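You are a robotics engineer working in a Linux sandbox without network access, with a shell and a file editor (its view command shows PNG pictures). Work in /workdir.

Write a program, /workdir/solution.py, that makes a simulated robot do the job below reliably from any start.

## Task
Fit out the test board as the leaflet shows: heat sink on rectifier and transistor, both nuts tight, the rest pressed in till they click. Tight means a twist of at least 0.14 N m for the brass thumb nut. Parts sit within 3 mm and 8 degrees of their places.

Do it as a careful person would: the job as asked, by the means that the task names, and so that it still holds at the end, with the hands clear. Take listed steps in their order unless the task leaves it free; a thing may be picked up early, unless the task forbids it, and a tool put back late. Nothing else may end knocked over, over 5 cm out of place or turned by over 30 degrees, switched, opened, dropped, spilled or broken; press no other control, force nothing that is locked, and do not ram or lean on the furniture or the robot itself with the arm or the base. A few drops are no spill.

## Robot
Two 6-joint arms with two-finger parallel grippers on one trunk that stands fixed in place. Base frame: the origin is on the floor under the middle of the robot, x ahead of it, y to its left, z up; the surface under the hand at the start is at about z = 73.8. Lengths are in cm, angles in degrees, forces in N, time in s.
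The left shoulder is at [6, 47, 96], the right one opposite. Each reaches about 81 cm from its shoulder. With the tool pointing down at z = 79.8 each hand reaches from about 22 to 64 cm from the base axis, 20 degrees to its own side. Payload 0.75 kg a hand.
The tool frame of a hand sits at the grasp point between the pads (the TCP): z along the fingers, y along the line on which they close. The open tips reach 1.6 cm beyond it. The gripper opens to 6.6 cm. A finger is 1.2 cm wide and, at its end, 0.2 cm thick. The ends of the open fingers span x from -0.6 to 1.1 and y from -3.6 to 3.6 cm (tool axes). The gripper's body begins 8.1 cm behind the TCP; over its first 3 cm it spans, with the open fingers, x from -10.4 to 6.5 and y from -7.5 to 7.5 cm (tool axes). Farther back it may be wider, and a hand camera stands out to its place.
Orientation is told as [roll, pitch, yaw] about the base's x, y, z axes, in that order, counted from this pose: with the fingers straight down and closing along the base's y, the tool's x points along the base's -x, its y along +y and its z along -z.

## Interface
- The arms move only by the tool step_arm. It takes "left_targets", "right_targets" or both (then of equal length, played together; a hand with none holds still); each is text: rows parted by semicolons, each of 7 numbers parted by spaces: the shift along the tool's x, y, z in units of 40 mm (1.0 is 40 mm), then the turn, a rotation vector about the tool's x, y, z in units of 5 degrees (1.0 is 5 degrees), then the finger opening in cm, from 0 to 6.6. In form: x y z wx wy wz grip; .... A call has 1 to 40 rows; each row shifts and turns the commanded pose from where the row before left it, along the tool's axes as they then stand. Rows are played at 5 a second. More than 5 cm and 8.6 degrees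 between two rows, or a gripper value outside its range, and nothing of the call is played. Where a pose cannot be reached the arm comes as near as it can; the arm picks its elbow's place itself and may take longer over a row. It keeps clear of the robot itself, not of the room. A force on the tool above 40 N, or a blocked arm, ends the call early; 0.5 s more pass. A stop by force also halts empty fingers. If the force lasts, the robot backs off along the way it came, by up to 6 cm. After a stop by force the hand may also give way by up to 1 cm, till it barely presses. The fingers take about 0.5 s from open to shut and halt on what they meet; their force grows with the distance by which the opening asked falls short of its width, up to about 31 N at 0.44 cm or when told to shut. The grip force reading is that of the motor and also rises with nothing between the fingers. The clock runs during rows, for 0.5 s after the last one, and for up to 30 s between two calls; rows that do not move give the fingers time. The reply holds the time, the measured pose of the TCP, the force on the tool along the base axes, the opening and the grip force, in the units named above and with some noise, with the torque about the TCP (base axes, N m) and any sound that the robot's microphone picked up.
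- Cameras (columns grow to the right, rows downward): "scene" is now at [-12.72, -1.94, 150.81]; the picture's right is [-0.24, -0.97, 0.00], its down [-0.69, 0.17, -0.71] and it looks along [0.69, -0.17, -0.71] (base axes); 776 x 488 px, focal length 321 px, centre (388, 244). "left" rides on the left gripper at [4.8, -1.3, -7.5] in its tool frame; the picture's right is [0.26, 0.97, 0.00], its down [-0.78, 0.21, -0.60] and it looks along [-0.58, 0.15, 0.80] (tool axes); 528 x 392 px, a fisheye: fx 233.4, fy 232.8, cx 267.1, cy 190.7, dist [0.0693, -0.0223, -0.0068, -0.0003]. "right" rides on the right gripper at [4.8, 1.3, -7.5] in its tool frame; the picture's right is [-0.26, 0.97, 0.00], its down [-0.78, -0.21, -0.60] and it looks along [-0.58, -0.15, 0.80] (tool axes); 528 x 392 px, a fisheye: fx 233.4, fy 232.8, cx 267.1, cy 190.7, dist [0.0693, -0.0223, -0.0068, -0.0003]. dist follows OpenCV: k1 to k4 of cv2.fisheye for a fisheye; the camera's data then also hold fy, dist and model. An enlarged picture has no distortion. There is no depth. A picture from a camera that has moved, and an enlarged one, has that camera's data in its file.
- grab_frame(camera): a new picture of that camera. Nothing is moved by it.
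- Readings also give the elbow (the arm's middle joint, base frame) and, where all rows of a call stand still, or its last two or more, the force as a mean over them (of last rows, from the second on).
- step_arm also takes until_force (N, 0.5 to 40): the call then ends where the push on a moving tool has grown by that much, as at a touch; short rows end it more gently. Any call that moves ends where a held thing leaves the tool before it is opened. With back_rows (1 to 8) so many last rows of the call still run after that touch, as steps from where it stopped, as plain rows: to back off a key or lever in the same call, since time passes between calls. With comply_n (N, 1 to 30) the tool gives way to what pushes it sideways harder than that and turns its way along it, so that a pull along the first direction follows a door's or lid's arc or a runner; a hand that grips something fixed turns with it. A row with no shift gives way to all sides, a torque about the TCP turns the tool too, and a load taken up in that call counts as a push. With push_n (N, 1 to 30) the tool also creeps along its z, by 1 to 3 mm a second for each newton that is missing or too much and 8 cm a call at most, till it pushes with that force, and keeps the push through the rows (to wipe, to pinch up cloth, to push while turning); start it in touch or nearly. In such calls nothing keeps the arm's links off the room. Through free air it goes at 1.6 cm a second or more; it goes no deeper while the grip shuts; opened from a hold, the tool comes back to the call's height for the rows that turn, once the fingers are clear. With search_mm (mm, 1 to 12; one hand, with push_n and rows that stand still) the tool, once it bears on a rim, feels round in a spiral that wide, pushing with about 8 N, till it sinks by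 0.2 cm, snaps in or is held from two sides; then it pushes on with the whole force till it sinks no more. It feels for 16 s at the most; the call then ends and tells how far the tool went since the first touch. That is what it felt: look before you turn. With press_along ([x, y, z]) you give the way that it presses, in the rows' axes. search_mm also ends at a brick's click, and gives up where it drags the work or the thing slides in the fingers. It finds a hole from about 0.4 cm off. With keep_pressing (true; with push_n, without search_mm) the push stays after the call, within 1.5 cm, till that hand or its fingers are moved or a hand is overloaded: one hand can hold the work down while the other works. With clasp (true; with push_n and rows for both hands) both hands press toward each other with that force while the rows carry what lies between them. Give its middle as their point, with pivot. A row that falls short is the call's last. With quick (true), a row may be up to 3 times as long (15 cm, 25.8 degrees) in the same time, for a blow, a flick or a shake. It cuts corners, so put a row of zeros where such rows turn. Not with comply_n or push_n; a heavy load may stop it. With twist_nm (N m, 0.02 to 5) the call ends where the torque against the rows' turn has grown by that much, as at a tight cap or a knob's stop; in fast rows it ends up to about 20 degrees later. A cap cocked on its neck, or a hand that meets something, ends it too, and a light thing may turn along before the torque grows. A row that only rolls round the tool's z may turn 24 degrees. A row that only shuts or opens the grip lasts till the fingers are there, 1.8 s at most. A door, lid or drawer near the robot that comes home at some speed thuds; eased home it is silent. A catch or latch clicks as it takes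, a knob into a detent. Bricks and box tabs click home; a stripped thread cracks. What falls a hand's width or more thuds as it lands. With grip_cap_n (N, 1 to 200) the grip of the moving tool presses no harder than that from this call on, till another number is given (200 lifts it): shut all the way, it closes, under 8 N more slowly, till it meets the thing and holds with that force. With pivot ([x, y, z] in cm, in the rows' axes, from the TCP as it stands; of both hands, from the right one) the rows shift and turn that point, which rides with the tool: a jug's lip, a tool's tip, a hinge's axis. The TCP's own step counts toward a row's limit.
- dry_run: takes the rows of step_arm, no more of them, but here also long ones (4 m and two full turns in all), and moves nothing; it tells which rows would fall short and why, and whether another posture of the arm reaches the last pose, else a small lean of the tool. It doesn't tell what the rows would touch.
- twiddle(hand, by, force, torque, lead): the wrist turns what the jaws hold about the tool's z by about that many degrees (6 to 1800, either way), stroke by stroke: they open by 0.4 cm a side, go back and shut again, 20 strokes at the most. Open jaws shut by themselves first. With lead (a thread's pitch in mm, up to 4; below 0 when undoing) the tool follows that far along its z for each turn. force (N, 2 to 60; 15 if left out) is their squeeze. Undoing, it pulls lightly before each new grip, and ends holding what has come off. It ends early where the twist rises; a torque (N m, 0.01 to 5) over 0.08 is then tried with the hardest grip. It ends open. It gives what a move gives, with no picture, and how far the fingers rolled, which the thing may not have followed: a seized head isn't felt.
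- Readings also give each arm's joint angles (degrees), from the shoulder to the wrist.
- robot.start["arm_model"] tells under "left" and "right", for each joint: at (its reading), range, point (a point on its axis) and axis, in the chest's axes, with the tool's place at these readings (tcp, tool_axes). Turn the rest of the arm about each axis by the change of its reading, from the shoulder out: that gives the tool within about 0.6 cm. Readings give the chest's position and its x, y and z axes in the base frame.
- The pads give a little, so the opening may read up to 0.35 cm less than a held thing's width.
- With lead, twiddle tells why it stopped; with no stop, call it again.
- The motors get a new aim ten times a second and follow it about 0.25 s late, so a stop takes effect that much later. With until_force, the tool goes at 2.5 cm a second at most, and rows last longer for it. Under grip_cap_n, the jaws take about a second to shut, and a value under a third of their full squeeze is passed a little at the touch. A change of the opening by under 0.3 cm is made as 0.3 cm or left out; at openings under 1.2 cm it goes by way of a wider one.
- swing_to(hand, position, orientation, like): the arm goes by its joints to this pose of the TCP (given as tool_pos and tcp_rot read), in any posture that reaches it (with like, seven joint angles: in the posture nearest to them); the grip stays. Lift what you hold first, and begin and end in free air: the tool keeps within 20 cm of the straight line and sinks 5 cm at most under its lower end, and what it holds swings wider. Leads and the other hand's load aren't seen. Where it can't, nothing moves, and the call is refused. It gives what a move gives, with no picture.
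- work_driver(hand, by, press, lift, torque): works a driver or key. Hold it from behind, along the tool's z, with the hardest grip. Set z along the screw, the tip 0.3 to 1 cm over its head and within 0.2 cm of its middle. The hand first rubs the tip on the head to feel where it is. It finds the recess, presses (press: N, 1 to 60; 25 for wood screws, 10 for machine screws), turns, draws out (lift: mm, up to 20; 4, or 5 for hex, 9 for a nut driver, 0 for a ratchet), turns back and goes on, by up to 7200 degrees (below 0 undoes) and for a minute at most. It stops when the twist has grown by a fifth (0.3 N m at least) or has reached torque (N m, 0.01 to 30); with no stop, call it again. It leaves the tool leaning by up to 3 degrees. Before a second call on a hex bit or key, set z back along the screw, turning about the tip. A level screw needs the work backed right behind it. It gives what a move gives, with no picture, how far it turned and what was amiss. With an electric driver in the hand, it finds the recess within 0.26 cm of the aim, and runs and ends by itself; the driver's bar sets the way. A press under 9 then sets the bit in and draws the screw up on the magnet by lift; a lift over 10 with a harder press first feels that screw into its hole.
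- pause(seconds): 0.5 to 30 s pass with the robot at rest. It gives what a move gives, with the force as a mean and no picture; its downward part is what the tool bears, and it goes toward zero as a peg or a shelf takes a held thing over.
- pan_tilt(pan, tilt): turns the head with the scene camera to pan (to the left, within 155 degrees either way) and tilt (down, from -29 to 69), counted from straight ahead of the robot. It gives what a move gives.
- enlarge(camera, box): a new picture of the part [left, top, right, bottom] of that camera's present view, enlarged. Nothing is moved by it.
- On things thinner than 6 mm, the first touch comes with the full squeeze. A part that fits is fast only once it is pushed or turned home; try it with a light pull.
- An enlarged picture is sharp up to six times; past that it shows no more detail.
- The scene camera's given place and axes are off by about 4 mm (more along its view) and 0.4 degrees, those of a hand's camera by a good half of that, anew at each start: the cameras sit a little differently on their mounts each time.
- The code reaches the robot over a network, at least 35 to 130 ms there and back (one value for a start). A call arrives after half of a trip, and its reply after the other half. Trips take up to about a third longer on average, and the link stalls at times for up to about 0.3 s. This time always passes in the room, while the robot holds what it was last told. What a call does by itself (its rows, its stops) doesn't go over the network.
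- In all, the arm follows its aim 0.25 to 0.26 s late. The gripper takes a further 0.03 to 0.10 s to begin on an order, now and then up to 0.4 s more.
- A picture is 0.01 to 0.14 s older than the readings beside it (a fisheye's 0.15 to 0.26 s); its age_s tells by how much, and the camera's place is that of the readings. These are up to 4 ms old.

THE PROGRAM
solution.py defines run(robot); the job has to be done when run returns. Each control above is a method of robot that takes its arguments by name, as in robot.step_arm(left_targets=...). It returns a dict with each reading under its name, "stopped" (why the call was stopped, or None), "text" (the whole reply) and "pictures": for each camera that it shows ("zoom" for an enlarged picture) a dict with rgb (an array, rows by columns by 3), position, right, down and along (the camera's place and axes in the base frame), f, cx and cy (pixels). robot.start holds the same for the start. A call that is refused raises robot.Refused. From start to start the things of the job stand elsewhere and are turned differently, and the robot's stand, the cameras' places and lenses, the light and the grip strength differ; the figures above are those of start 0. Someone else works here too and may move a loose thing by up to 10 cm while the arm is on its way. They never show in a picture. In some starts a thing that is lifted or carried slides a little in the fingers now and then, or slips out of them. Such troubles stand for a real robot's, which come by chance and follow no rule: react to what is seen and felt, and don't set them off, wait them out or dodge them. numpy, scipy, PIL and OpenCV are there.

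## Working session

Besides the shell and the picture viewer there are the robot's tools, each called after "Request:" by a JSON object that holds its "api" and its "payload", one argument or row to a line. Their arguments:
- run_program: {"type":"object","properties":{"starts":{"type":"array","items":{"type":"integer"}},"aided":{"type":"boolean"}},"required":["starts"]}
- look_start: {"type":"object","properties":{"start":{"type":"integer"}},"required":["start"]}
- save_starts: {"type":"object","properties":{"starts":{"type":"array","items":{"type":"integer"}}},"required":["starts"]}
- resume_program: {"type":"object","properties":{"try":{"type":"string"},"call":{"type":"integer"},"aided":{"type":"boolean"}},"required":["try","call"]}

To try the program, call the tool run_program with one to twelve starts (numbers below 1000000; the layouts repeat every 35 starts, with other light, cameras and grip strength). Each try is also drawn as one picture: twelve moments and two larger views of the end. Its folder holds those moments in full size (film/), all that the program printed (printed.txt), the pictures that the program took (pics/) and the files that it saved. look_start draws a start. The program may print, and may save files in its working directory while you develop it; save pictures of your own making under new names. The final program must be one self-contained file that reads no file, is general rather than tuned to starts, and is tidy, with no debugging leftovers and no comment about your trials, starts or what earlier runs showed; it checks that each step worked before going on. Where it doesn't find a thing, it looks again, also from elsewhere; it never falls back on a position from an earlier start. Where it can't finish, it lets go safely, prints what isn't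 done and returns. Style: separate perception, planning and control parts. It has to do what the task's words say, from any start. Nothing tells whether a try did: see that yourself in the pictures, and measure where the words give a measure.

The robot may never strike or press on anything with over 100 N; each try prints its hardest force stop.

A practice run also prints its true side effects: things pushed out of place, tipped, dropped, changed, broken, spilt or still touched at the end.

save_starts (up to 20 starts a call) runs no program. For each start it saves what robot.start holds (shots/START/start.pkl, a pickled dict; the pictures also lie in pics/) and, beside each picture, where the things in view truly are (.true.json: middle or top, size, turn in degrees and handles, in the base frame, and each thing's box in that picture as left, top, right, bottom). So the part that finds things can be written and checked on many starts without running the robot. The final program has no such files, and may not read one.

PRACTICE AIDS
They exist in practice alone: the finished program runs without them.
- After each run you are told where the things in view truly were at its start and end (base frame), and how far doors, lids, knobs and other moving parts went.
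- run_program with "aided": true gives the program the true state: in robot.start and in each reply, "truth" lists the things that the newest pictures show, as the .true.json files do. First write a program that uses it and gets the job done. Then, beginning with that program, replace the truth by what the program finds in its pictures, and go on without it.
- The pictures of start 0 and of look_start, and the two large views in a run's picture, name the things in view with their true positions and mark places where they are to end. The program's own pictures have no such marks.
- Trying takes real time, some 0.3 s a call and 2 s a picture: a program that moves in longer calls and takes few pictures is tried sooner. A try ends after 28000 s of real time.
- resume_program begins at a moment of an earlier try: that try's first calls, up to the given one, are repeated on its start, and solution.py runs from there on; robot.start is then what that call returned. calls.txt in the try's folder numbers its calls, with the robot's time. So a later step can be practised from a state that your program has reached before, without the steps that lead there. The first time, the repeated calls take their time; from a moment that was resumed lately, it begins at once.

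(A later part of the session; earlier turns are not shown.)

```bash
cd /workdir && cat src/m_job.py
```

```text
# =============================================================================================
# The job
# =============================================================================================

class Job:
    """Works through the leaflet, and gets over mishaps by looking again and trying anew."""

    TRIES = 6

    def __init__(self, robot):
        self.rig = Rig(robot.start)
        self.arms = {hand: Arm(robot, self.rig, hand) for hand in HANDS}
        self.scene = Scene(robot, self.rig, self.arms)
        self.planner = Planner(self.rig)
        self.worker = Worker(self.rig, self.arms, self.scene, self.planner)

    @property
    def open_places(self):
        return [place for place in PLACES if all(part.place is not place for part in self.scene.parts)]

    def prepare(self):
        """Clears the view, finds the board, calibrates both arms against it and finds the parts."""
        for hand, arm in self.arms.items():
            arm.swing(arm.chain.posture(Worker.PARKING[hand]))
        if not (self.scene.find_board() or self.scene.find_board()):
            raise Mishap("the board isn't seen")
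        for hand, arm in self.arms.items():
            for q in self.planner.board_views(hand):
                self.worker.travel(arm, q)
                self.scene.sight_board(hand)
        self.survey()

    def survey(self):
        self.worker.clear_view()
        pictures = self.scene.overview()
        self.scene.survey(pictures)
        if self.scene.missing():
            self.scene.search(pictures, anyhow=True)
        note("survey: missing", [kind.name for kind in self.scene.missing()])  #DEV

    def part_for(self, place):
        """A loose part of the right kind; of two, the left one goes to the left place."""
        if not any(part.kind is place.kind and not part.place for part in self.scene.parts):
            self.survey()
        parts = sorted((part for part in self.scene.parts if part.kind is place.kind and not part.place),
                       key=lambda part: -part.centre[1])
        if not parts:
            raise Mishap(f"no {place.kind.name} is found")
        places = sorted((other for other in self.open_places if other.kind is place.kind), key=lambda other: other.at[0])
        return parts[min(places.index(place), len(parts) - 1)]

    def bring(self, place):
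        """Takes a part to a place, regrasping it on the table as needed, and fixes it there."""
        worker, part = self.worker, self.part_for(place)
        for _ in range(7):
            if not part.views or part.sureness < 0.9:
                worker.inspect(part)
            transfer = self.planner.first_transfer(part, self.rig.board @ place.pose, self.scene.others(part))
            if not worker.pick(part, transfer):
                continue
            if not transfer.final:
                worker.put_down(transfer.end)
                continue
            fix = {LAID: worker.lay, SCREWED: worker.screw, CLICKED: worker.click}[place.fixing]
            fix(place, inverse(self.rig.board) @ transfer.end)
            part.place = place
            return
        raise Mishap(f"the {place.kind.name} keeps lying wrong")

    def recover(self):
        """Frees the hands after a mishap and looks at the table anew."""
        worker, hold = self.worker, self.worker.hold
        for arm in self.arms.values():
            if arm.astray and not (hold and hold.firm):
                arm.set_fingers(max(arm.width + 1.0, Ratchet.OPENING) if arm.width < 5.5 else FULL_OPENING)
            arm.regain()
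        if hold and hold.firm:
            worker.set_aside()
        elif hold:
            worker.hold = None
            self.scene.forget(hold.part)
        worker.clear_view()
        self.scene.review()
        self.survey()

    def advance(self):
        """Does the next thing that the leaflet asks for."""
        step = [place for place in self.open_places if place.step == self.open_places[0].step]
        if not step or step[0].fixing == CLICKED and not self.worker.nuts_tight:
            self.worker.tighten_nuts()
        else:
            self.bring(self.planner.next_place(step, [part for part in self.scene.parts if part.place]))

    def build(self):
        in_a_row = in_all = 0
        while self.open_places or not self.worker.nuts_tight:
            try:
                if in_a_row:
                    self.recover()
                self.advance()
                in_a_row = 0
                on_progress(self)  #DEV
            except Mishap as mishap:
                in_a_row, in_all = in_a_row + 1, in_all + 1
                if in_a_row > self.TRIES or in_all > 6 * self.TRIES:
                    raise
                print("Trying again:", mishap)
                on_mishap(self)  #DEV


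def run(robot):
    job = Job(robot)
    try:
        job.prepare()
        job.build()
    except Mishap as mishap:
        print("Stopped:", mishap)
```

```bash
cd /workdir && cat src/k_skills.py
```

```text
# =============================================================================================
# Control: handling parts
# =============================================================================================

class Hold:
    """A part between an arm's fingers; grip is its pose in the tool's frame, first_grip that since it last slid."""

    def __init__(self, arm, part, grip, width):
        self.arm, self.part, self.width = arm, part, width
        self.grip = self.first_grip = grip

    def follow(self):
        self.part.pose = self.arm.tool @ self.grip

    def tool_for(self, T, height=0.0):
        """The tool's pose with which the part is at a pose, or so far over it."""
        return shifted(T, UP * height) @ inverse(self.grip)

    @property
    def firm(self):
        return abs(self.arm.width - self.width + 0.1) < 0.45 * min(1.0, self.width)


class Worker:
    """The skills: moving about, picking parts up, setting them down and fixing them in their places."""

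    PARKING = {"left": pose(TOOL_DOWN, (30.0, 44.0, 105.0)), "right": pose(TOOL_DOWN, (30.0, -44.0, 105.0))}
    TOUCH, PRESS, HARD_PRESS = 2.5, 22.0, 32.0

    def __init__(self, rig, arms, scene, planner):
        self.rig, self.arms, self.scene, self.planner = rig, arms, scene, planner
        self.hold, self.wrenches, self.nuts_tight = None, {}, False

    def terrain(self):
        """Everything but a held part; a blanket lies over the table while no part is known."""
        parts = self.scene.others(self.hold and self.hold.part)
        return Terrain(self.rig.board, parts, TABLE_HEIGHT + 5.0 * (not self.scene.parts))

    def parked(self, arm):
        return norm(arm.tool[:3, 3] - self.PARKING[arm.hand][:3, 3]) < 6

    def park(self, arm):
        if not self.parked(arm):
            self.go(arm, arm.chain.posture(self.PARKING[arm.hand]), FULL_OPENING)

    def clear_view(self):
        for arm in self.arms.values():
            self.park(arm)

    def go(self, arm, q, opening=None):
        points = [finger_points(arm.width), finger_points(opening or arm.width), PALM_POINTS]
        if self.hold and self.hold.arm is arm:
            points.append(apply(self.hold.grip, skin(self.hold.part.kind.solids, 0.5)))
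        if arm.chain.room(q) < -4:
            raise Mishap("a pose is out of reach")
        arm.follow(route(arm.chain, arm.q, q, self.terrain(), np.vstack(points)), opening=opening)

    def travel(self, arm, q, opening=None):
        """Takes an arm to a posture over all things, with the other arm out of the way."""
        for other in self.arms.values():
            if other is not arm:
                self.park(other)
        self.go(arm, q, opening)

    def inspect(self, part):
        """Looks at a part closely, from more sides if need be, till it is clear how it lies."""
        eyes = []
        for _ in range(3):
            hand, q = self.planner.viewpoint(part, self.terrain(), self.arms, eyes)
            self.travel(self.arms[hand], q, FULL_OPENING)
            view = self.scene.look_at(hand, part)
            self.scene.examine(part, view)
            eyes.append(view.eye)
            if part.sureness >= 0.9:
                return
        part.sureness = 0.9

    def pick(self, part, transfer):
        """Takes hold of a part. False if it turns out to lie otherwise than was planned for."""
        arm, kind = self.arms[transfer.hand], part.kind
        tool = transfer.start @ transfer.grasp
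        height = part.corners[:, 2].max() + 1.3 - apply(tool, TIP)[2]
        opening = min(FULL_OPENING, transfer.width + self.planner.ROOM_TO_PICK)
        self.travel(arm, arm.chain.posture(shifted(tool, UP * height)), opening)
        self.scene.examine(part, self.scene.look_at(arm.hand, part, 3.0))
        start = kind.nearest_like(part.pose, transfer.start)
        change = difference(start, transfer.start)
        if norm(change[:3]) > 0.5 or norm(change[3:]) > 8:
            return False
        tool = start @ transfer.grasp
        arm.follow(arm.line(shifted(tool, UP * height), tool))
        for _ in range(2):
            miss = apply(arm.tool, TIP) - apply(tool, TIP)
            if 0.15 < norm(miss) < 0.45:
                arm.follow(arm.line(tool))
        note("arrive", miss, difference(arm.tool, tool)[3:])  #DEV
        part.views = []
        if norm(miss) > 0.45:
            raise Mishap(f"the fingers didn't get down around the {kind.name}")
        arm.set_fingers(0.0)
        grip = inverse(arm.tool) @ start
        grip[1, 3] -= apply(grip @ transfer.grasp, TIP)[1]
        hold = Hold(arm, part, grip, transfer.width)
        note("width", arm.width, round(transfer.width, 2))  #DEV
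        if not hold.firm:
            width = arm.width
            arm.set_fingers(opening)
            raise Mishap(f"the fingers closed to {width:.1f} cm on the {kind.name}")
        self.hold = hold
        return True

    def carry(self, T, height):
        """Takes the held part to a height over a pose and looks how it now sits in the fingers."""
        hold = self.hold
        self.travel(hold.arm, hold.arm.chain.posture(hold.tool_for(T, height)))
        hold.follow()
        if not hold.firm:
            raise Mishap(f"the {hold.part.kind.name} has slipped")
        self.scene.see_held(hold)
        if not np.isfinite(self.planner.cost_to_leave(hold, T[None], self.terrain())[0]):
            note("would collide or not reach")  #DEV
            if self.planner.strain(hold.arm.hand, hold.tool_for(T, 0.6)) == np.inf:
                raise Mishap(f"the {hold.part.kind.name} has turned in the fingers")

    def lower(self, T, top, bottom, force):
        """Lowers the held part gently between two heights over a pose, and tells how far from that pose it stops."""
        hold, arm = self.hold, self.hold.arm
        above = hold.tool_for(T, top)
        clear = shifted(arm.tool, UP * max(0.0, top - difference(arm.tool @ hold.grip, T)[2]))
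        path = [arm.line(clear, above, above, step=0.3), arm.line(hold.tool_for(T, bottom), step=0.15, start=above)]
        arm.bear_down(np.vstack(path), force)
        hold.follow()
        if not hold.firm:
            raise Mishap(f"the {hold.part.kind.name} has slipped")
        return difference(hold.part.pose, T)[:3]

    def release(self, room):
        """Opens the fingers and lifts them off the part."""
        hold, arm = self.hold, self.hold.arm
        arm.relax()
        hold.follow()
        arm.set_fingers(min(FULL_OPENING, hold.width + room))
        self.hold = None
        arm.rise(hold.part.corners[:, 2].max() + 1.5 - apply(arm.tool, TIP)[2])

    def put_down(self, T):
        """Sets the held part on the table and sees how it stands."""
        hold = self.hold
        self.carry(T, 1.6)
        off = self.lower(T, 0.6, -0.15, 1.5)
        note("put down", off)  #DEV
        if off[2] > 0.6:
            raise Mishap(f"the {hold.part.kind.name} met something over the table")
        self.release(self.planner.ROOM_TO_PICK)
        self.scene.examine(hold.part, self.scene.look_at(hold.arm.hand, hold.part, 3.0))

    def set_aside(self):
        """Sets the held part down at any free spot, in any way that it can rest."""
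        hold = self.hold
        hold.arm.rise(2.5)
        hold.follow()
        self.scene.see_held(hold)
        terrain = self.terrain()
        poses = np.array(self.planner.staging_poses(hold.part.kind, terrain))
        poses = (poses[:, None] @ hold.part.kind.alike).reshape(-1, 4, 4)
        costs = self.planner.cost_to_leave(hold, poses, terrain)
        if not np.isfinite(costs.min()):
            raise Mishap(f"there is no way to set the {hold.part.kind.name} down")
        self.put_down(poses[costs.argmin()])

    def touch_rim(self, seat, entry):
        """Sets the held part down beside the opening; tells its height there, and how far it drifted on the way."""
        aside = 0.45 * unit(self.hold.arm.tool[:3, 1] * (1, 1, 0))
        for level in entry - np.array([0.0, 0.2, 0.4]):
            off = self.lower(shifted(seat, aside), level + 0.45, level - 0.2, self.TOUCH)
            note(" rim", aside[:2], "->", off[:2], "z %.2f" % (off[2] - entry), truth(self.hold.part))  #DEV
            if off[2] > level - 0.22:
                return off[2], off * (0.4, 0.4, 0)
        raise Mishap(f"the {self.hold.part.kind.name} meets nothing at its place")

    def feel_way_in(self, place, goal):
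        """Brings the held part into the mouth of its socket or onto its studs, and returns its seat's pose."""
        hold, arm = self.hold, self.hold.arm
        seat = self.rig.board @ goal
        self.carry(seat, place.entry + 1.6)
        enough = min(0.33, 0.75 * place.entry)
        for _ in range(4):
            arm.follow(arm.line(shifted(arm.tool, UP * 0.3), hold.tool_for(seat, place.entry + 0.6)))
            hold.follow()
            fit = self.scene.see_over_board(hold)
            frame = hold.part.pose @ inverse(fit.pose)
            seat = frame @ goal
            hunch = Hunch(frame[:3, :3] @ fit.covariance[:3, :3] @ frame[:3, :3].T)
            rim, drift = self.touch_rim(seat, place.entry)
            for count in range(6):
                aim = hunch.best_aim()
                above = shifted(seat, aim - drift)
                off = self.lower(above, rim + 0.4, rim - 0.12, self.TOUCH) + aim - drift
                note(" peck", aim[:2], "->", off[:2], "drop %.2f" % (rim - off[2]), difference(hold.part.pose, seat)[3:], truth(hold.part, place))  #DEV
                if 0.12 < rim - off[2] < enough:
                    arm.bear_down(arm.line(hold.tool_for(above, rim - 0.45), step=0.15), self.TOUCH)
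                    hold.follow()
                    off = difference(hold.part.pose, seat)[:3]
                    note("  on", off[:2], "drop %.2f" % (rim - off[2]), truth(hold.part, place))  #DEV
                    enough = max(0.17, enough - 0.04 * (count > 0))
                if rim - off[2] > enough:
                    return shifted(seat, off * (1, 1, 0) + UP * (rim - place.entry))
                hunch.add_miss(off)
                rim = max(rim, off[2] - 0.12)
                drift += (off - aim) * (1, 1, 0) / (count + 3)
        raise Mishap(f"the {hold.part.kind.name} didn't go into its place")

    def sink(self, seat, force):
        """Pushes the held part on down to its seat, and tells how high over that it stays."""
        hold, arm = self.hold, self.hold.arm
        arm.bear_down(arm.line(hold.tool_for(seat, -0.05), step=0.15), force, 3 + round(force / 5))
        hold.follow()
        note(" sink", force, difference(hold.part.pose, seat), arm.sounds, truth(hold.part))  #DEV
        return difference(hold.part.pose, seat)[2]

    def check_seat(self, part, place, hand):
        """Looks from a hand, and then from the head with the arms out of the way, whether a part is in its place."""
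        views = [self.scene.board_view(hand, part.centre, part.kind.span + 7.0)]
        self.clear_view()
        if not self.scene.see_in_place(part, place, views + [self.scene.board_overview()]):
            raise Mishap(f"the {part.kind.name} isn't seen in its place")

    def lay(self, place, goal):
        part, arm = self.hold.part, self.hold.arm
        for _ in range(3):
            if self.sink(self.feel_way_in(place, goal), self.TOUCH) < 0.22:
                break
            arm.rise(place.entry + 0.5)
        else:
            raise Mishap(f"the {part.kind.name} doesn't lie flat")
        self.release(self.planner.ROOM_TO_FREE)
        self.check_seat(part, place, arm.hand)

    def click(self, place, goal):
        part, arm = self.hold.part, self.hold.arm
        arm.sounds = []
        for attempt in range(2):
            if attempt:
                arm.rise(place.entry + 0.5)
            self.sink(self.feel_way_in(place, goal), self.PRESS)
            arm.relax()
            if arm.sounds[-1:] == ["snap"]:
                break
        self.release(self.planner.ROOM_TO_FREE)
        if arm.sounds[-1:] == ["snap"]:
            part.pose = self.rig.board @ goal
        else:
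            self.check_seat(part, place, arm.hand)
            if not self.press_top(part):
                raise Mishap(f"the {part.kind.name} didn't click")

    def press_top(self, part):
        """Pushes on a part's top with shut fingers; True if it clicks."""
        for shift in (0.0, 0.25):
            hand, tool = self.planner.pusher(part, self.terrain(), shift)
            arm = self.arms[hand]
            self.travel(arm, arm.chain.posture(shifted(tool, UP * 1.5)), 0.0)
            arm.follow(arm.line(shifted(tool, UP * 0.4)))
            arm.sounds = []
            arm.bear_down(arm.line(shifted(tool, -UP * 0.15), step=0.15), self.HARD_PRESS, 8)
            note(" top", difference(arm.tool, tool), arm.sounds, truth(part))  #DEV
            arm.relax()
            arm.rise(2.0)
            if "snap" in arm.sounds:
                return True
        return False

    def screw(self, place, goal):
        """Puts the held nut on its stud."""
        nut, arm = self.hold.part, self.hold.arm
        self.feel_way_in(place, goal)
        arm.bear_down(arm.line(shifted(arm.tool, -UP * 0.15)), self.TOUCH)
        self.release(self.planner.ROOM_TO_PICK)
        self.wrenches[place], self.nuts_tight = Wrench(self, nut, place), False

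    def tighten_nuts(self):
        """Tightens both nuts by turns, for one alone would lever the heat sink off the parts under it."""
        first, second = self.wrenches.values()
        first.run_down()
        second.run_down()
        second.tighten(3)
        first.tighten(3)
        second.tighten(5)
        self.nuts_tight = True


class Wrench:
    """Turns a nut on its stud stroke by stroke, and keeps count of how high it stands over the heat sink."""

    FIRST_THREAD, NEARLY_DOWN, DOWN = 0.53, 0.08, 0.05
    TWIST = 0.18

    def __init__(self, worker, nut, place):
        self.worker, self.scene, self.nut, self.place = worker, worker.scene, nut, place
        self.foot = apply(worker.rig.board, place.at)
        self.height, self.shift = self.FIRST_THREAD, np.zeros(3)
        self.stalls = 0
        self.ratchet = self.arm = None
        self.seen_height()

    def seen_height(self):
        self.worker.clear_view()
        height = self.scene.see_nut(self.nut, self.place, [self.scene.board_overview()])
        note("nut height", height, self.height, truth(self.nut))  #DEV
        if height is None:
            raise Mishap("the nut isn't seen on its stud")
        return height

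    def approach(self):
        """Brings the open fingers down around the nut."""
        worker = self.worker
        self.ratchet = worker.planner.ratchet(self.foot, Terrain(worker.rig.board, self.scene.others(self.nut)))
        self.arm = arm = worker.arms[self.ratchet.hand]
        middle = self.ratchet.poses(2 * self.ratchet.step, self.height)[1]
        worker.travel(arm, arm.chain.posture(shifted(middle, UP * 1.8)), Ratchet.OPENING)
        self.shift = apply(self.scene.board_view(arm.hand, self.nut.centre, 12.0)[1], self.place.at) - self.foot
        arm.follow(arm.line(shifted(middle, self.shift + UP * 0.5)))

    def stroke(self, angle):
        """Takes the nut, turns it by up to an angle and lets go."""
        arm, ratchet = self.arm, self.ratchet
        tools = pose(None, self.shift) @ ratchet.poses(angle, self.height)
        way_back = pose(None, self.shift + UP * (max(self.height, 0.0) + 0.3)) @ ratchet.between(arm.tool, tools[0])
        arm.follow(paced(arm.chain.posture(np.concatenate([way_back, tools[:1]]))), familiar=True)
        for _ in range(3):
            miss = apply(arm.tool, TIP) - apply(tools[0], TIP)
            if norm(miss) < 0.25:
                break
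            arm.follow(arm.line(shifted(tools[0], UP * 0.4), tools[0]))
        path = paced(arm.chain.posture(tools))
        push, twist = 2.0 * (self.height > self.FIRST_THREAD - PITCH), self.TWIST * (self.height < self.DOWN)
        path = np.vstack([path, path[-1]])
        aims = arm.aims(path, [arm.chain.torques(q, push, twist) for q in path])
        arm.set_fingers(0.0)
        if abs(arm.width - self.nut.kind.size[0]) > 0.55:
            arm.set_fingers(Ratchet.OPENING)
            raise Mishap("the fingers don't find the nut on its stud")
        self.stalls += self.height < self.DOWN
        arm.play(aims)
        note("stroke", "miss", miss, "end", difference(arm.tool, tools[-1])[[0, 1, 2, 5]], "w", arm.width, "Mz", arm.reply[arm.hand + "_moment"][2], "h %.3f" % self.height, (truth(self.nut) or "")[15:])  #DEV
        arm.set_fingers(Ratchet.OPENING)
        self.height -= PITCH * ratchet.step * (len(tools) - 1) / 360

    def run_down(self):
        """Turns the nut down till it is seen to be just short of the heat sink."""
        for _ in range(4):
            if self.height < self.NEARLY_DOWN + 0.01:
                return
            self.approach()
            while self.height > self.NEARLY_DOWN + 0.005:
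                self.stroke((self.height - self.NEARLY_DOWN) / PITCH * 360)
            self.arm.rise(2.5)
            seen = self.seen_height()
            self.height = seen - 0.05 if seen > self.NEARLY_DOWN + 0.15 else self.height
        raise Mishap("the nut doesn't run down its stud")

    def tighten(self, stalls):
        """Turns the nut on till it has withstood the hardest grip in so many strokes in a row.

        Each stroke ends half a flute on, so the flutes show whether the nut has followed.
        """
        if self.stalls >= stalls:
            return
        self.approach()
        flute = 360 / FLUTES
        angle = flute * (min(2, math.floor(self.ratchet.stroke / flute - 0.49)) + 0.5)
        before = self.scene.see_flutes(self.nut, self.arm.hand)
        while self.stalls < stalls:
            if self.height < -0.3:
                raise Mishap("the nut doesn't get tight")
            self.stroke(angle)
            after = self.scene.see_flutes(self.nut, self.arm.hand)
            note("flutes", angle, "%.1f" % (np.degrees(np.angle(after * np.conj(before))) / FLUTES), "%.1f" % abs(after), (truth(self.nut) or "")[5:])  #DEV
            if abs(np.angle(after * np.conj(before))) > 0.9:
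                self.stalls = 0
            before = after
        self.arm.rise(2.5)
```

```bash
cd /workdir && cat src/j_arm.py src/g_scene.py
```

```text
# =============================================================================================
# Control: one arm
# =============================================================================================

class Arm:
    """Moves an arm by rows, leading each joint by what friction, weight and a wanted push take away.

    What is still missed at the end of a free move goes into a bias, which holds near that place.
    """

    PLAY = np.array([0.28, 0.77, 0.40, 0.12, 0.13, 0.30])
    SAG = np.array([0.0, 0.16, 0.15, 0.8, 0.5, 0.0])
    GIVE = np.array([1.33, 0.216, 0.252, 5.5, 1.54, 5.5])

    def __init__(self, robot, rig, hand):
        self.robot, self.hand = robot, hand
        self.chain, self.nominal = rig.chains[hand], rig.nominal[hand]
        self.opening = FULL_OPENING
        self.bias, self.doubt = np.zeros(6), 3.0
        self.play_of_joints = self.PLAY.copy()
        self.sounds, self.astray = [], False
        self.read(robot.start)
        self.command = self.nominal.forward(self.q)

    def read(self, reply):
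        self.reply = reply
        self.q = self.nominal.joints(read_tool(reply, self.hand), read_joints(reply, self.hand))
        self.width = reply[self.hand + "_width"]
        self.sounds += re.findall("snap|pop", "".join(re.findall("heard.*", reply.get("text", ""))))

    @property
    def tool(self):
        return self.chain.forward(self.q)

    def aim(self, q, way=0.0, load=0.0):
        """The command that takes the joints to q, coming this way (per joint 1, -1, or 0 to rest there)."""
        aim = q + way * self.play_of_joints - self.SAG * self.chain.weight(q) + self.GIVE * load
        return nudged(self.nominal.forward(np.clip(aim, self.nominal.low, self.nominal.high)), self.bias)

    def swing(self, q):
        """A move by the joints through free air, after which the commanded pose is known exactly."""
        self.bias, self.doubt = np.zeros(6), 3.0
        T = self.aim(q)
        angles = Rotation.from_matrix(T[:3, :3] @ TOOL_DOWN).as_euler("xyz", degrees=True)
        self.read(self.robot.swing_to(hand=self.hand, position=T[:3, 3].tolist(), orientation=angles.tolist(),
                                      like=np.insert(q, 2, 0.0).tolist()))
        self.command, self.astray = T, False

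    def play(self, aims, openings=None, **options):
        """Sends commanded poses as rows."""
        openings = [self.opening] * len(aims) if openings is None else openings
        rows, last = [], self.command
        for aim, opening in zip(aims, openings):
            start, step = last, difference(aim, last)
            count = 1 + int(max(norm(step[:3]) / 4.6, norm(step[3:]) / 8.2))
            for i in range(count):
                between = nudged(start, step * (i + 1) / count)
                relative = inverse(last) @ between
                rows.append((between, np.r_[relative[:3, 3] / 4, to_rotvec(relative[:3, :3]) / 5, opening]))
                last = between
        for first in range(0, len(rows), 40):
            batch = rows[first:first + 40]
            text = ";".join(" ".join("%.5f" % value for value in row) for _, row in batch)
            self.read(self.robot.step_arm(**{self.hand + "_targets": text}, **options))
            self.command, self.opening = batch[-1][0], batch[-1][1][6]
            if self.reply["stopped"]:
                self.command, self.astray = self.nominal.forward(self.q), True
                raise Mishap(f"the {self.hand} arm stopped: {self.reply['stopped']}")

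    def aims(self, path, loads=None):
        """Commands for joint postures, one a row, each with the torques that the joints are to give."""
        aims, last, way = [], self.q, np.zeros(6)
        for i, q in enumerate(path):
            moving = np.abs(q - last) > 0.03
            way, last = np.where(moving, np.sign(q - last), way), np.where(moving, q, last)
            aims.append(self.aim(q, way, 0.0 if loads is None else loads[i]))
        return aims

    def follow(self, path, opening=None, familiar=False):
        """Goes through joint postures and comes to rest at the last, in free air; a new opening is taken halfway.

        familiar tells that the bias was learnt there.
        """
        path = [self.chain.eased(q) for q in path]
        goal = self.nominal.forward(path[-1])
        change = difference(goal, self.nominal.forward(self.q))
        distance = 0.0 if familiar else norm(change[:3]) + norm(change[3:]) / 3
        self.bias *= max(0.0, 1 - distance / 60)
        self.doubt = min(3.0, self.doubt + 0.03 + (distance / 12) ** 2)
        aims = self.aims(path)
        aims += aims[-1:] * 2 + [self.aim(path[-1])]
        self.play(aims, [self.opening if opening is None or 2 * i < len(path) else opening for i in range(len(aims))])
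        self.learn_play(*self.nominal.posture(np.array(aims[-2:]))[:, 0])
        gain = self.doubt / (self.doubt + 1)
        self.bias += gain * np.clip(difference(goal, self.nominal.forward(self.q)), -0.6, 0.6)
        self.doubt *= 1 - gain

    def learn_play(self, leading, resting):
        """Learns the waist's play from how far it stayed behind the last command that led it."""
        if abs(leading - resting) > 0.05:
            behind = np.clip(np.sign(leading - resting) * (leading - self.q[0]), 0.1, 0.5)
            self.play_of_joints[0] += 0.08 * (behind - self.play_of_joints[0])

    def bear_down(self, path, force, rows=3):
        """Goes through joint postures and then, over some rows, builds up a downward push at the fingertips."""
        path = [self.chain.eased(q) for q in path]
        torques = self.chain.torques(path[-1], force)
        shares = np.r_[np.zeros(len(path)), np.linspace(0, 1, rows + 1)[1:], 1.0]
        self.play(self.aims(path + path[-1:] * (rows + 1), np.outer(shares, torques)))

    def line(self, *poses, step=0.5, start=None):
        """Postures along straight ways through tool poses."""
        tools, start = [], self.tool if start is None else start
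        for T in poses:
            change = difference(T, start)
            count = max(1, math.ceil(max(norm(change[:3]), norm(change[3:]) / 4) / step))
            tools += [nudged(start, change * (i + 1) / count) for i in range(count)]
            start = T
        path = self.chain.posture(np.array(tools))
        if not np.isfinite(path).all():
            raise Mishap("a pose is out of reach")
        return path

    def rise(self, height):
        self.follow(self.line(shifted(self.tool, UP * height)))

    def relax(self):
        """Takes all push off the tool where it stands."""
        self.play([self.aim(self.q)] * 2)

    def regain(self):
        """After a stop, whose commanded pose isn't told, rises into free air and takes up a known one."""
        if self.astray:
            self.rise(4.0)
            self.swing(self.chain.posture(shifted(self.tool, UP)))

    def set_fingers(self, opening, **options):
        self.play([self.command] * 3, [opening] * 3, **options)


# =============================================================================================
# Perception: what is known of the scene
# =============================================================================================

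class Mishap(Exception):
    """A step didn't work out; the text tells what was seen or felt."""


def arm_bodies(arm):
    """An arm's fingers, hand and forearm as bodies that hide things."""
    tool, points, _ = arm.chain.frames(arm.q)
    forearm = Solid(np.vstack([end + block((5.0, 5.0, 5.0)).corners for end in points[2:4]]))
    return ([(tool @ pose(None, (0, side * arm.width / 2, 0)), FINGERS[side], 0.12) for side in (-1, 1)],
            [(tool, PALM + [LENS], 0.3), (np.eye(4), [forearm], 0.0)])


class Scene:
    """Takes the pictures, and keeps the list of parts and their poses up to date from them."""

    AREA = np.array([[-22.0, -52.0], [7.0, 31.0]])
    WIDE_AREA = np.array([[-23.0, -60.0], [13.0, 33.0]])

    def __init__(self, robot, rig, arms):
        self.robot, self.rig, self.arms = robot, rig, arms
        self.lenses = {name: View(picture) for name, picture in robot.start["pictures"].items()}
        self.parts, self.refuted = [], []

    def look(self, camera, point, size):
        """An enlarged view of so many cm around a point."""
        lens = self.lenses[camera]
        joints = None if camera == "scene" else self.arms[camera].q
        lens.pose = self.rig.camera(camera, lens.reading if joints is None else joints)
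        half = size / 2 / norm(point - lens.eye) * lens.focal[0] * (lens.size / lens.size[1] if joints is None else 1)
        half = np.clip(half, lens.size / 13 if joints is None else 30, lens.size / 2 - 1 if joints is None else 130)
        middle = np.clip(lens.project(point), half, lens.size - half)
        reply = self.robot.enlarge(camera=camera, box=np.r_[middle - half, middle + half].astype(int).tolist())
        bodies = []
        for hand, arm in self.arms.items():
            fingers, rest = arm_bodies(arm)
            bodies += fingers + ([] if hand == camera else rest)
        return self.rig.view(reply["pictures"]["zoom"], camera, joints).behind(bodies, point, size)

    def look_at(self, camera, part, spare=4.0):
        return self.look(camera, part.centre, part.kind.span + spare)

    def others(self, part):
        return [other for other in self.parts if other is not part]

    def screened(self, view, part, centre=None):
        """A view with the things in its way that may hide a part."""
        bodies = [(other.pose, other.kind.solids, 0.06) for other in self.others(part)]
        bodies += [(self.rig.board, BOARD_BODIES, -0.03)]
        return view.behind(bodies, part.centre if centre is None else centre, part.kind.span / 2 + 1.0)

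    def find_board(self):
        """A first guess of the board's pose from the head's camera, which is then turned to the work."""
        view = self.rig.view(self.robot.grab_frame(camera="scene")["pictures"]["scene"], "scene")
        board = search_board(view, pose(turn("z", -90), (52.0, 5.0, BOARD_HEIGHT)), (24, 18), range(-12, 13, 3))
        self.rig.first_guess = board
        self.robot.pan_tilt(pan=math.degrees(math.atan2(board[1, 3] - 9, board[0, 3])), tilt=53)
        self.lenses["scene"] = View(self.robot.grab_frame(camera="scene")["pictures"]["scene"])
        return self.sight_board("scene")

    def sight_board(self, camera):
        """Calibrates a camera, and its arm, by one more view of the board. False if that isn't seen well."""
        T = self.rig.board
        view = self.look(camera, T[:3, 3], 23.0)
        T = search_board(view, T, (4, 4), range(-9, 10))
        T = fit_shape([view], BOARD_SHAPE, T, (1, 1, 0.05, 0.5, 0.5, 5), (0.5, 0.4, 0.3, 0.3)).pose
        fit = fit_shape([view], BOARD_SHAPE, T, (1, 1, 1, 5, 5, 5), (0.4, 0.3, 0.3, 0.2, 0.2, 0.12, 0.08, 0.05, 0.05))
        if fit.support > 0.45:
            self.rig.add(view, fit)
            self.rig.solve()
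        return fit.support > 0.45

    def on_board(self, spots):
        local = apply(inverse(self.rig.board), np.c_[spots, np.zeros(len(spots))])
        return (np.abs(local[:, :2]) < np.array(BOARD_FRAME) / 2).all(1)

    def missing(self):
        """The kinds of those parts that the leaflet asks for and that aren't known to be anywhere."""
        kinds = [place.kind for place in PLACES]
        for part in self.parts:
            kinds.remove(part.kind)
        return kinds

    def overview(self):
        """Features of enlarged pictures that cover the table."""
        points = [self.rig.board[:3, 3] + (x, y, -1.0) for x in (-14.0, 0.0) for y in (-40.0, -12.0, 16.0)]
        return [Features(self.look("scene", point, 24.0), point) for point in points]

    def survey(self, pictures):
        """Finds all loose parts anew. Those that lie as before keep what is known of them."""
        known = [part for part in self.parts if not part.place]
        self.parts = [part for part in self.parts if part.place]
        self.search(pictures, known=known)

    def search(self, pictures, anyhow=False, known=()):
        """Looks for the missing parts on the table; anyhow also looks farther, on the board and for odd poses."""
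        low, high = self.rig.board[:2, 3] + (self.WIDE_AREA if anyhow else self.AREA)
        sightings = []
        for kind in dict.fromkeys(self.missing()):
            sightings += search_area(pictures, kind, low, high, lambda spots: ~self.on_board(spots), FLOOR_GUESS, anyhow)
            for height in (0.0, 0.6, 1.6) if anyhow else ():
                corners = self.rig.board[:2, 3] + np.array([[-0.5], [0.5]]) * BOARD_FRAME[::-1]
                sightings += search_area(pictures, kind, *corners, self.on_board, BOARD_HEIGHT + height, True, 3)

        def as_before(sighting):
            return next((part for part in known if part.views and part.kind is sighting.kind
                         and norm(part.centre - sighting.centre) < 0.7), None)

        for sighting in sorted(sightings, key=lambda sighting: -sighting.merit - 0.3 * bool(as_before(sighting))):
            part = as_before(sighting) or Part(sighting.kind, sighting.pose, 0.5 * sighting.sureness)
            refuted = sum(kind is part.kind and norm(at - part.centre) < 1.0 for kind, at in self.refuted)
            if (part.kind in self.missing() and sighting.merit > (0.2 if anyhow or part.views else 0.3) + 0.25 * refuted
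                    and not any(overlap(part, other) for other in self.parts)):
                self.parts.append(part)
                note("seen", part.kind.name, part.centre, round(sighting.merit, 2), round(part.sureness, 1), quiet=1)  #DEV

    def forget(self, part):
        self.parts = self.others(part)

    def examine(self, part, view):
        """Corrects the pose of a loose part, and which end is its top, from a close view."""
        view, kind = self.screened(view, part), part.kind
        features = Features(view, part.centre, 0.5)
        height = part.corners[:, 2].min()
        height = height if height > TABLE_HEIGHT + 0.8 else FLOOR_GUESS
        seen = examined(features, kind, part.pose, height, not part.views)
        if part.views and (seen.support < 0.6 or norm(seen.centre - part.centre) > 0.6):
            part.views = []
            seen = examined(features, kind, part.pose, height, True)
        rivals = [examined(features, other, shifted(part.pose, part.centre - apply(part.pose, other.middle)), height, True)
                  for other in KINDS.values() if other.colour == kind.colour and other is not kind
                  and not part.views and not part.sureness > 2 and abs(other.span - kind.span) < 1.0]
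        note("examine", kind.name, "merit %.2f sup %.2f sure %.1f" % (seen.merit, seen.support, seen.sureness), seen.centre - part.centre, [round(r.merit, 2) for r in rivals] or "", show=(view, kind, seen.pose))  #DEV
        if seen.merit < 0.18 or seen.support < 0.5 or any(rival.merit > 1.2 * seen.merit for rival in rivals):
            self.refuted.append((kind, part.centre))
            self.forget(part)
            raise Mishap(f"the {kind.name} isn't where it was seen")
        agreement = seen.pose[:3, 2] @ part.pose[:3, 2]
        sureness = seen.sureness + part.sureness * round(agreement) * (norm(seen.centre - part.centre) < 1.5)
        T = seen.pose @ kind.upended if sureness < 0 and kind.marked else seen.pose
        flat = fit_shape([view], kind.shape, laid_flat(kind, T), (0.3, 0.3, 0.15, 0.3, 0.3, 3), (0.2, 0.12, 0.08, 0.05),
                         pivot=seen.centre)
        part.leaning = flat.support < seen.support - 0.07 or part.leaning and bool(part.views)
        note("  flat", "%.2f" % flat.support, "tilt %.1f" % norm(difference(laid_flat(kind, T), kind.levelled(T))[3:]), part.leaning, truth(part), quiet=1)  #DEV
        T, tilt = (T, 3.0) if part.leaning else (flat.pose, 0.2)
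        part.views = part.views[-1:] + [view]
        if len(part.views) > 1:
            T = fit_shape(part.views, kind.shape, T, (1, 1, 0.25, tilt, tilt, 8), (0.3, 0.2, 0.12, 0.08),
                          pivot=seen.centre).pose
            T = fit_shape([view], kind.shape, T, (0.08, 0.08, 0.08, tilt / 4, tilt / 4, 0.7), (0.12, 0.08, 0.05),
                          pivot=seen.centre).pose
        part.pose, part.sureness = kind.levelled(T), abs(sureness)

    def board_seen(self, view):
        """The board's pose as a view shows it."""
        board = self.rig.board
        screened = view.behind([(part.pose, part.kind.solids, 0.1) for part in self.parts], board[:3, 3], 16.0)
        spread = (0.1, 0.1, 0.1, 0.1, 0.1, 0.2) if view.camera == "scene" else (0.25, 0.25, 0.15, 0.3, 0.3, 0.6)
        fit = fit_shape([screened], BOARD_SHAPE, board, spread, (0.4, 0.3, 0.2, 0.12, 0.08, 0.05, 0.05))
        note("  board", view.camera, difference(fit.pose, board), "sup %.2f len %.0f" % (fit.support, fit.length), quiet=1)  #DEV
        return fit.pose if fit.support > 0.4 and fit.length > 5 else board

    def board_view(self, camera, point, size):
        """A view of a spot on the board, with the board's pose as it shows it."""
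        view = self.look(camera, point, size)
        return view, self.board_seen(view)

    def board_overview(self):
        return self.board_view("scene", self.rig.board[:3, 3] + UP, 21.0)

    def fit_on_board(self, views, part, expected, spread, pivot=None):
        """The fit of a part, in the board's frame, to such views."""
        views = [self.screened(view, part).within(board) for view, board in views]
        fit = fit_shape(views, part.kind.shape, expected, spread, (0.3, 0.2, 0.12, 0.08, 0.05, 0.05), pivot=pivot)
        note("on board" if pivot is not None else "  board part", part.kind.name, difference(fit.pose, expected), "sd", np.sqrt(np.diag(fit.covariance))[:3], "sup %.2f len %.1f" % (fit.support, fit.length), truth(part), show=(views[-1], part.kind, fit.pose) if pivot is not None else None, quiet=pivot is None)  #DEV
        return fit

    def see_held(self, hold):
        """Corrects how a part sits in a hand from that hand's camera, and returns the view."""
        arm, part = hold.arm, hold.part
        view = self.look(arm.hand, part.centre - UP, max(part.kind.span + 3.0, 9.0))
        fit = found_in_hand(view.within(arm.tool), part.kind, hold.first_grip)
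        change = difference(fit.pose, hold.first_grip)
        note("in hand", change, "sup %.2f len %.1f" % (fit.support, fit.length), show=(view, part.kind, arm.tool @ fit.pose))  #DEV
        if fit.support > 0.35:
            hold.grip = fit.pose
            if norm(change[:3]) > 0.3 or norm(change[3:]) > 3:
                hold.first_grip = fit.pose
        hold.follow()
        return view

    def see_over_board(self, hold):
        """The fit of a held part in the board's frame, from pictures that show both."""
        views = [self.see_held(hold), self.look("scene", hold.part.centre, 18.0)]
        views = [(view, self.board_seen(view)) for view in views]
        into_board = inverse(views[0][1])
        return self.fit_on_board(views, hold.part, into_board @ hold.part.pose, (0.15, 0.15, 0.15, 1, 1, 1),
                                 apply(into_board @ hold.arm.tool, TIP))

    def see_in_place(self, part, place, views):
        """Corrects the pose of a part that should sit in a place; True if it does and rests on no wall."""
        kind = part.kind
        seated = kind.nearest_like(place.pose, inverse(self.rig.board) @ part.pose)
        guesses = [seated]
        for side in np.vstack([np.eye(3)[:2], -np.eye(3)[:2]]) if place.wall_height else ():
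            length = np.abs(side) @ kind.size
            guesses += turned(shifted(seated, 0.25 * side), place.at - side * length / 2, np.cross(side, UP),
                              [math.degrees(place.wall_height / length)])
        fits = [self.fit_on_board(views, part, guess, (0.12, 0.12, 0.1, 2, 2, 3)) for guess in guesses]
        fit = max(fits, key=lambda fit: fit.support + 0.04 * (fit is fits[0]))
        part.pose = self.rig.board @ fit.pose
        miss = norm(apply(fit.pose, kind.middle) - apply(seated, kind.middle))
        note("in place?", kind.name, fits.index(fit), np.array([f.support for f in fits]), difference(fit.pose, seated), truth(part))  #DEV
        return fit.support > 0.45 and miss < 0.28 and angle_between(fit.pose[:3, 2], UP) < 4.0

    def see_nut(self, nut, place, views):
        """Corrects the pose of a nut that should be on its stud, and tells how high it stands; None if it isn't there."""
        fits = [self.fit_on_board(views, nut, shifted(place.pose, UP * height), (0.03, 0.03, 0.2, 0.3, 0.3, 0.3))
                for height in (0.1, 0.55, 1.0)]
        fit = max(fits, key=lambda fit: fit.support)
        nut.pose = self.rig.board @ fit.pose
        return fit.pose[2, 3] - place.at[2] if fit.support > 0.5 else None

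    def review(self):
        """Forgets those parts that were put in their places and are now seen not to be there."""
        views = [self.board_overview()]
        placed = [part for part in self.parts if part.place]
        last_step = max((part.place.step for part in placed), default=0)
        for part in placed:
            if part.place.fixing == SCREWED:
                there = self.see_nut(part, part.place, views) is not None
            elif part.place.fixing == LAID:
                there = part.place.step < last_step or self.see_in_place(part, part.place, views)
            else:
                fit = self.fit_on_board(views, part, inverse(self.rig.board) @ part.pose, (0.1, 0.1, 0.1, 2, 2, 2))
                there = fit.support > 0.35 or fit.length < 4
            if not there:
                print(f"The {part.kind.name} is no longer in its place.")
                self.forget(part)

    def see_flutes(self, nut, hand):
        """The angle at which the flutes of a nut stand, as a complex number that goes round once for each flute."""
        view = self.look(hand, nut.centre, 4.0)
        T = fit_shape([view], nut.kind.shape, nut.pose, (0.2, 0.2, 0.1, 0.3, 0.3, 0.1)).pose
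        ring = circle(2.08, 360)
        flank = np.array([T[:3, 3] + ring + UP * height for height in np.arange(0.6, 1.1, 0.1)])
        facing = (unit(view.eye - flank[-1]) * unit(ring)).sum(1) > 0.12
        facing &= view.shows(flank[0]) & view.shows(flank[-1])
        tones = np.log(sample(view.image, view.project(flank)) + 25.0).mean(0)
        steps = np.linalg.norm(np.roll(tones, 1, 0) - np.roll(tones, -1, 0), axis=1)[facing]
        steps = steps / (steps + np.median(steps) * 2 + 1e-6) if len(steps) else steps
        waves = ((ring[facing] @ (1, 1j, 0)) / 1.04) ** FLUTES
        return (steps - steps.sum() / max(len(steps), 1)) @ waves


def overlap(one, other):
    """Whether the middle of either part lies in or close by the other."""
    return any(solid.depth(apply(inverse(a.pose), b.centre)) < 0.4 * b.kind.size.min()
               for a, b in ((one, other), (other, one)) for solid in a.kind.solids)
```

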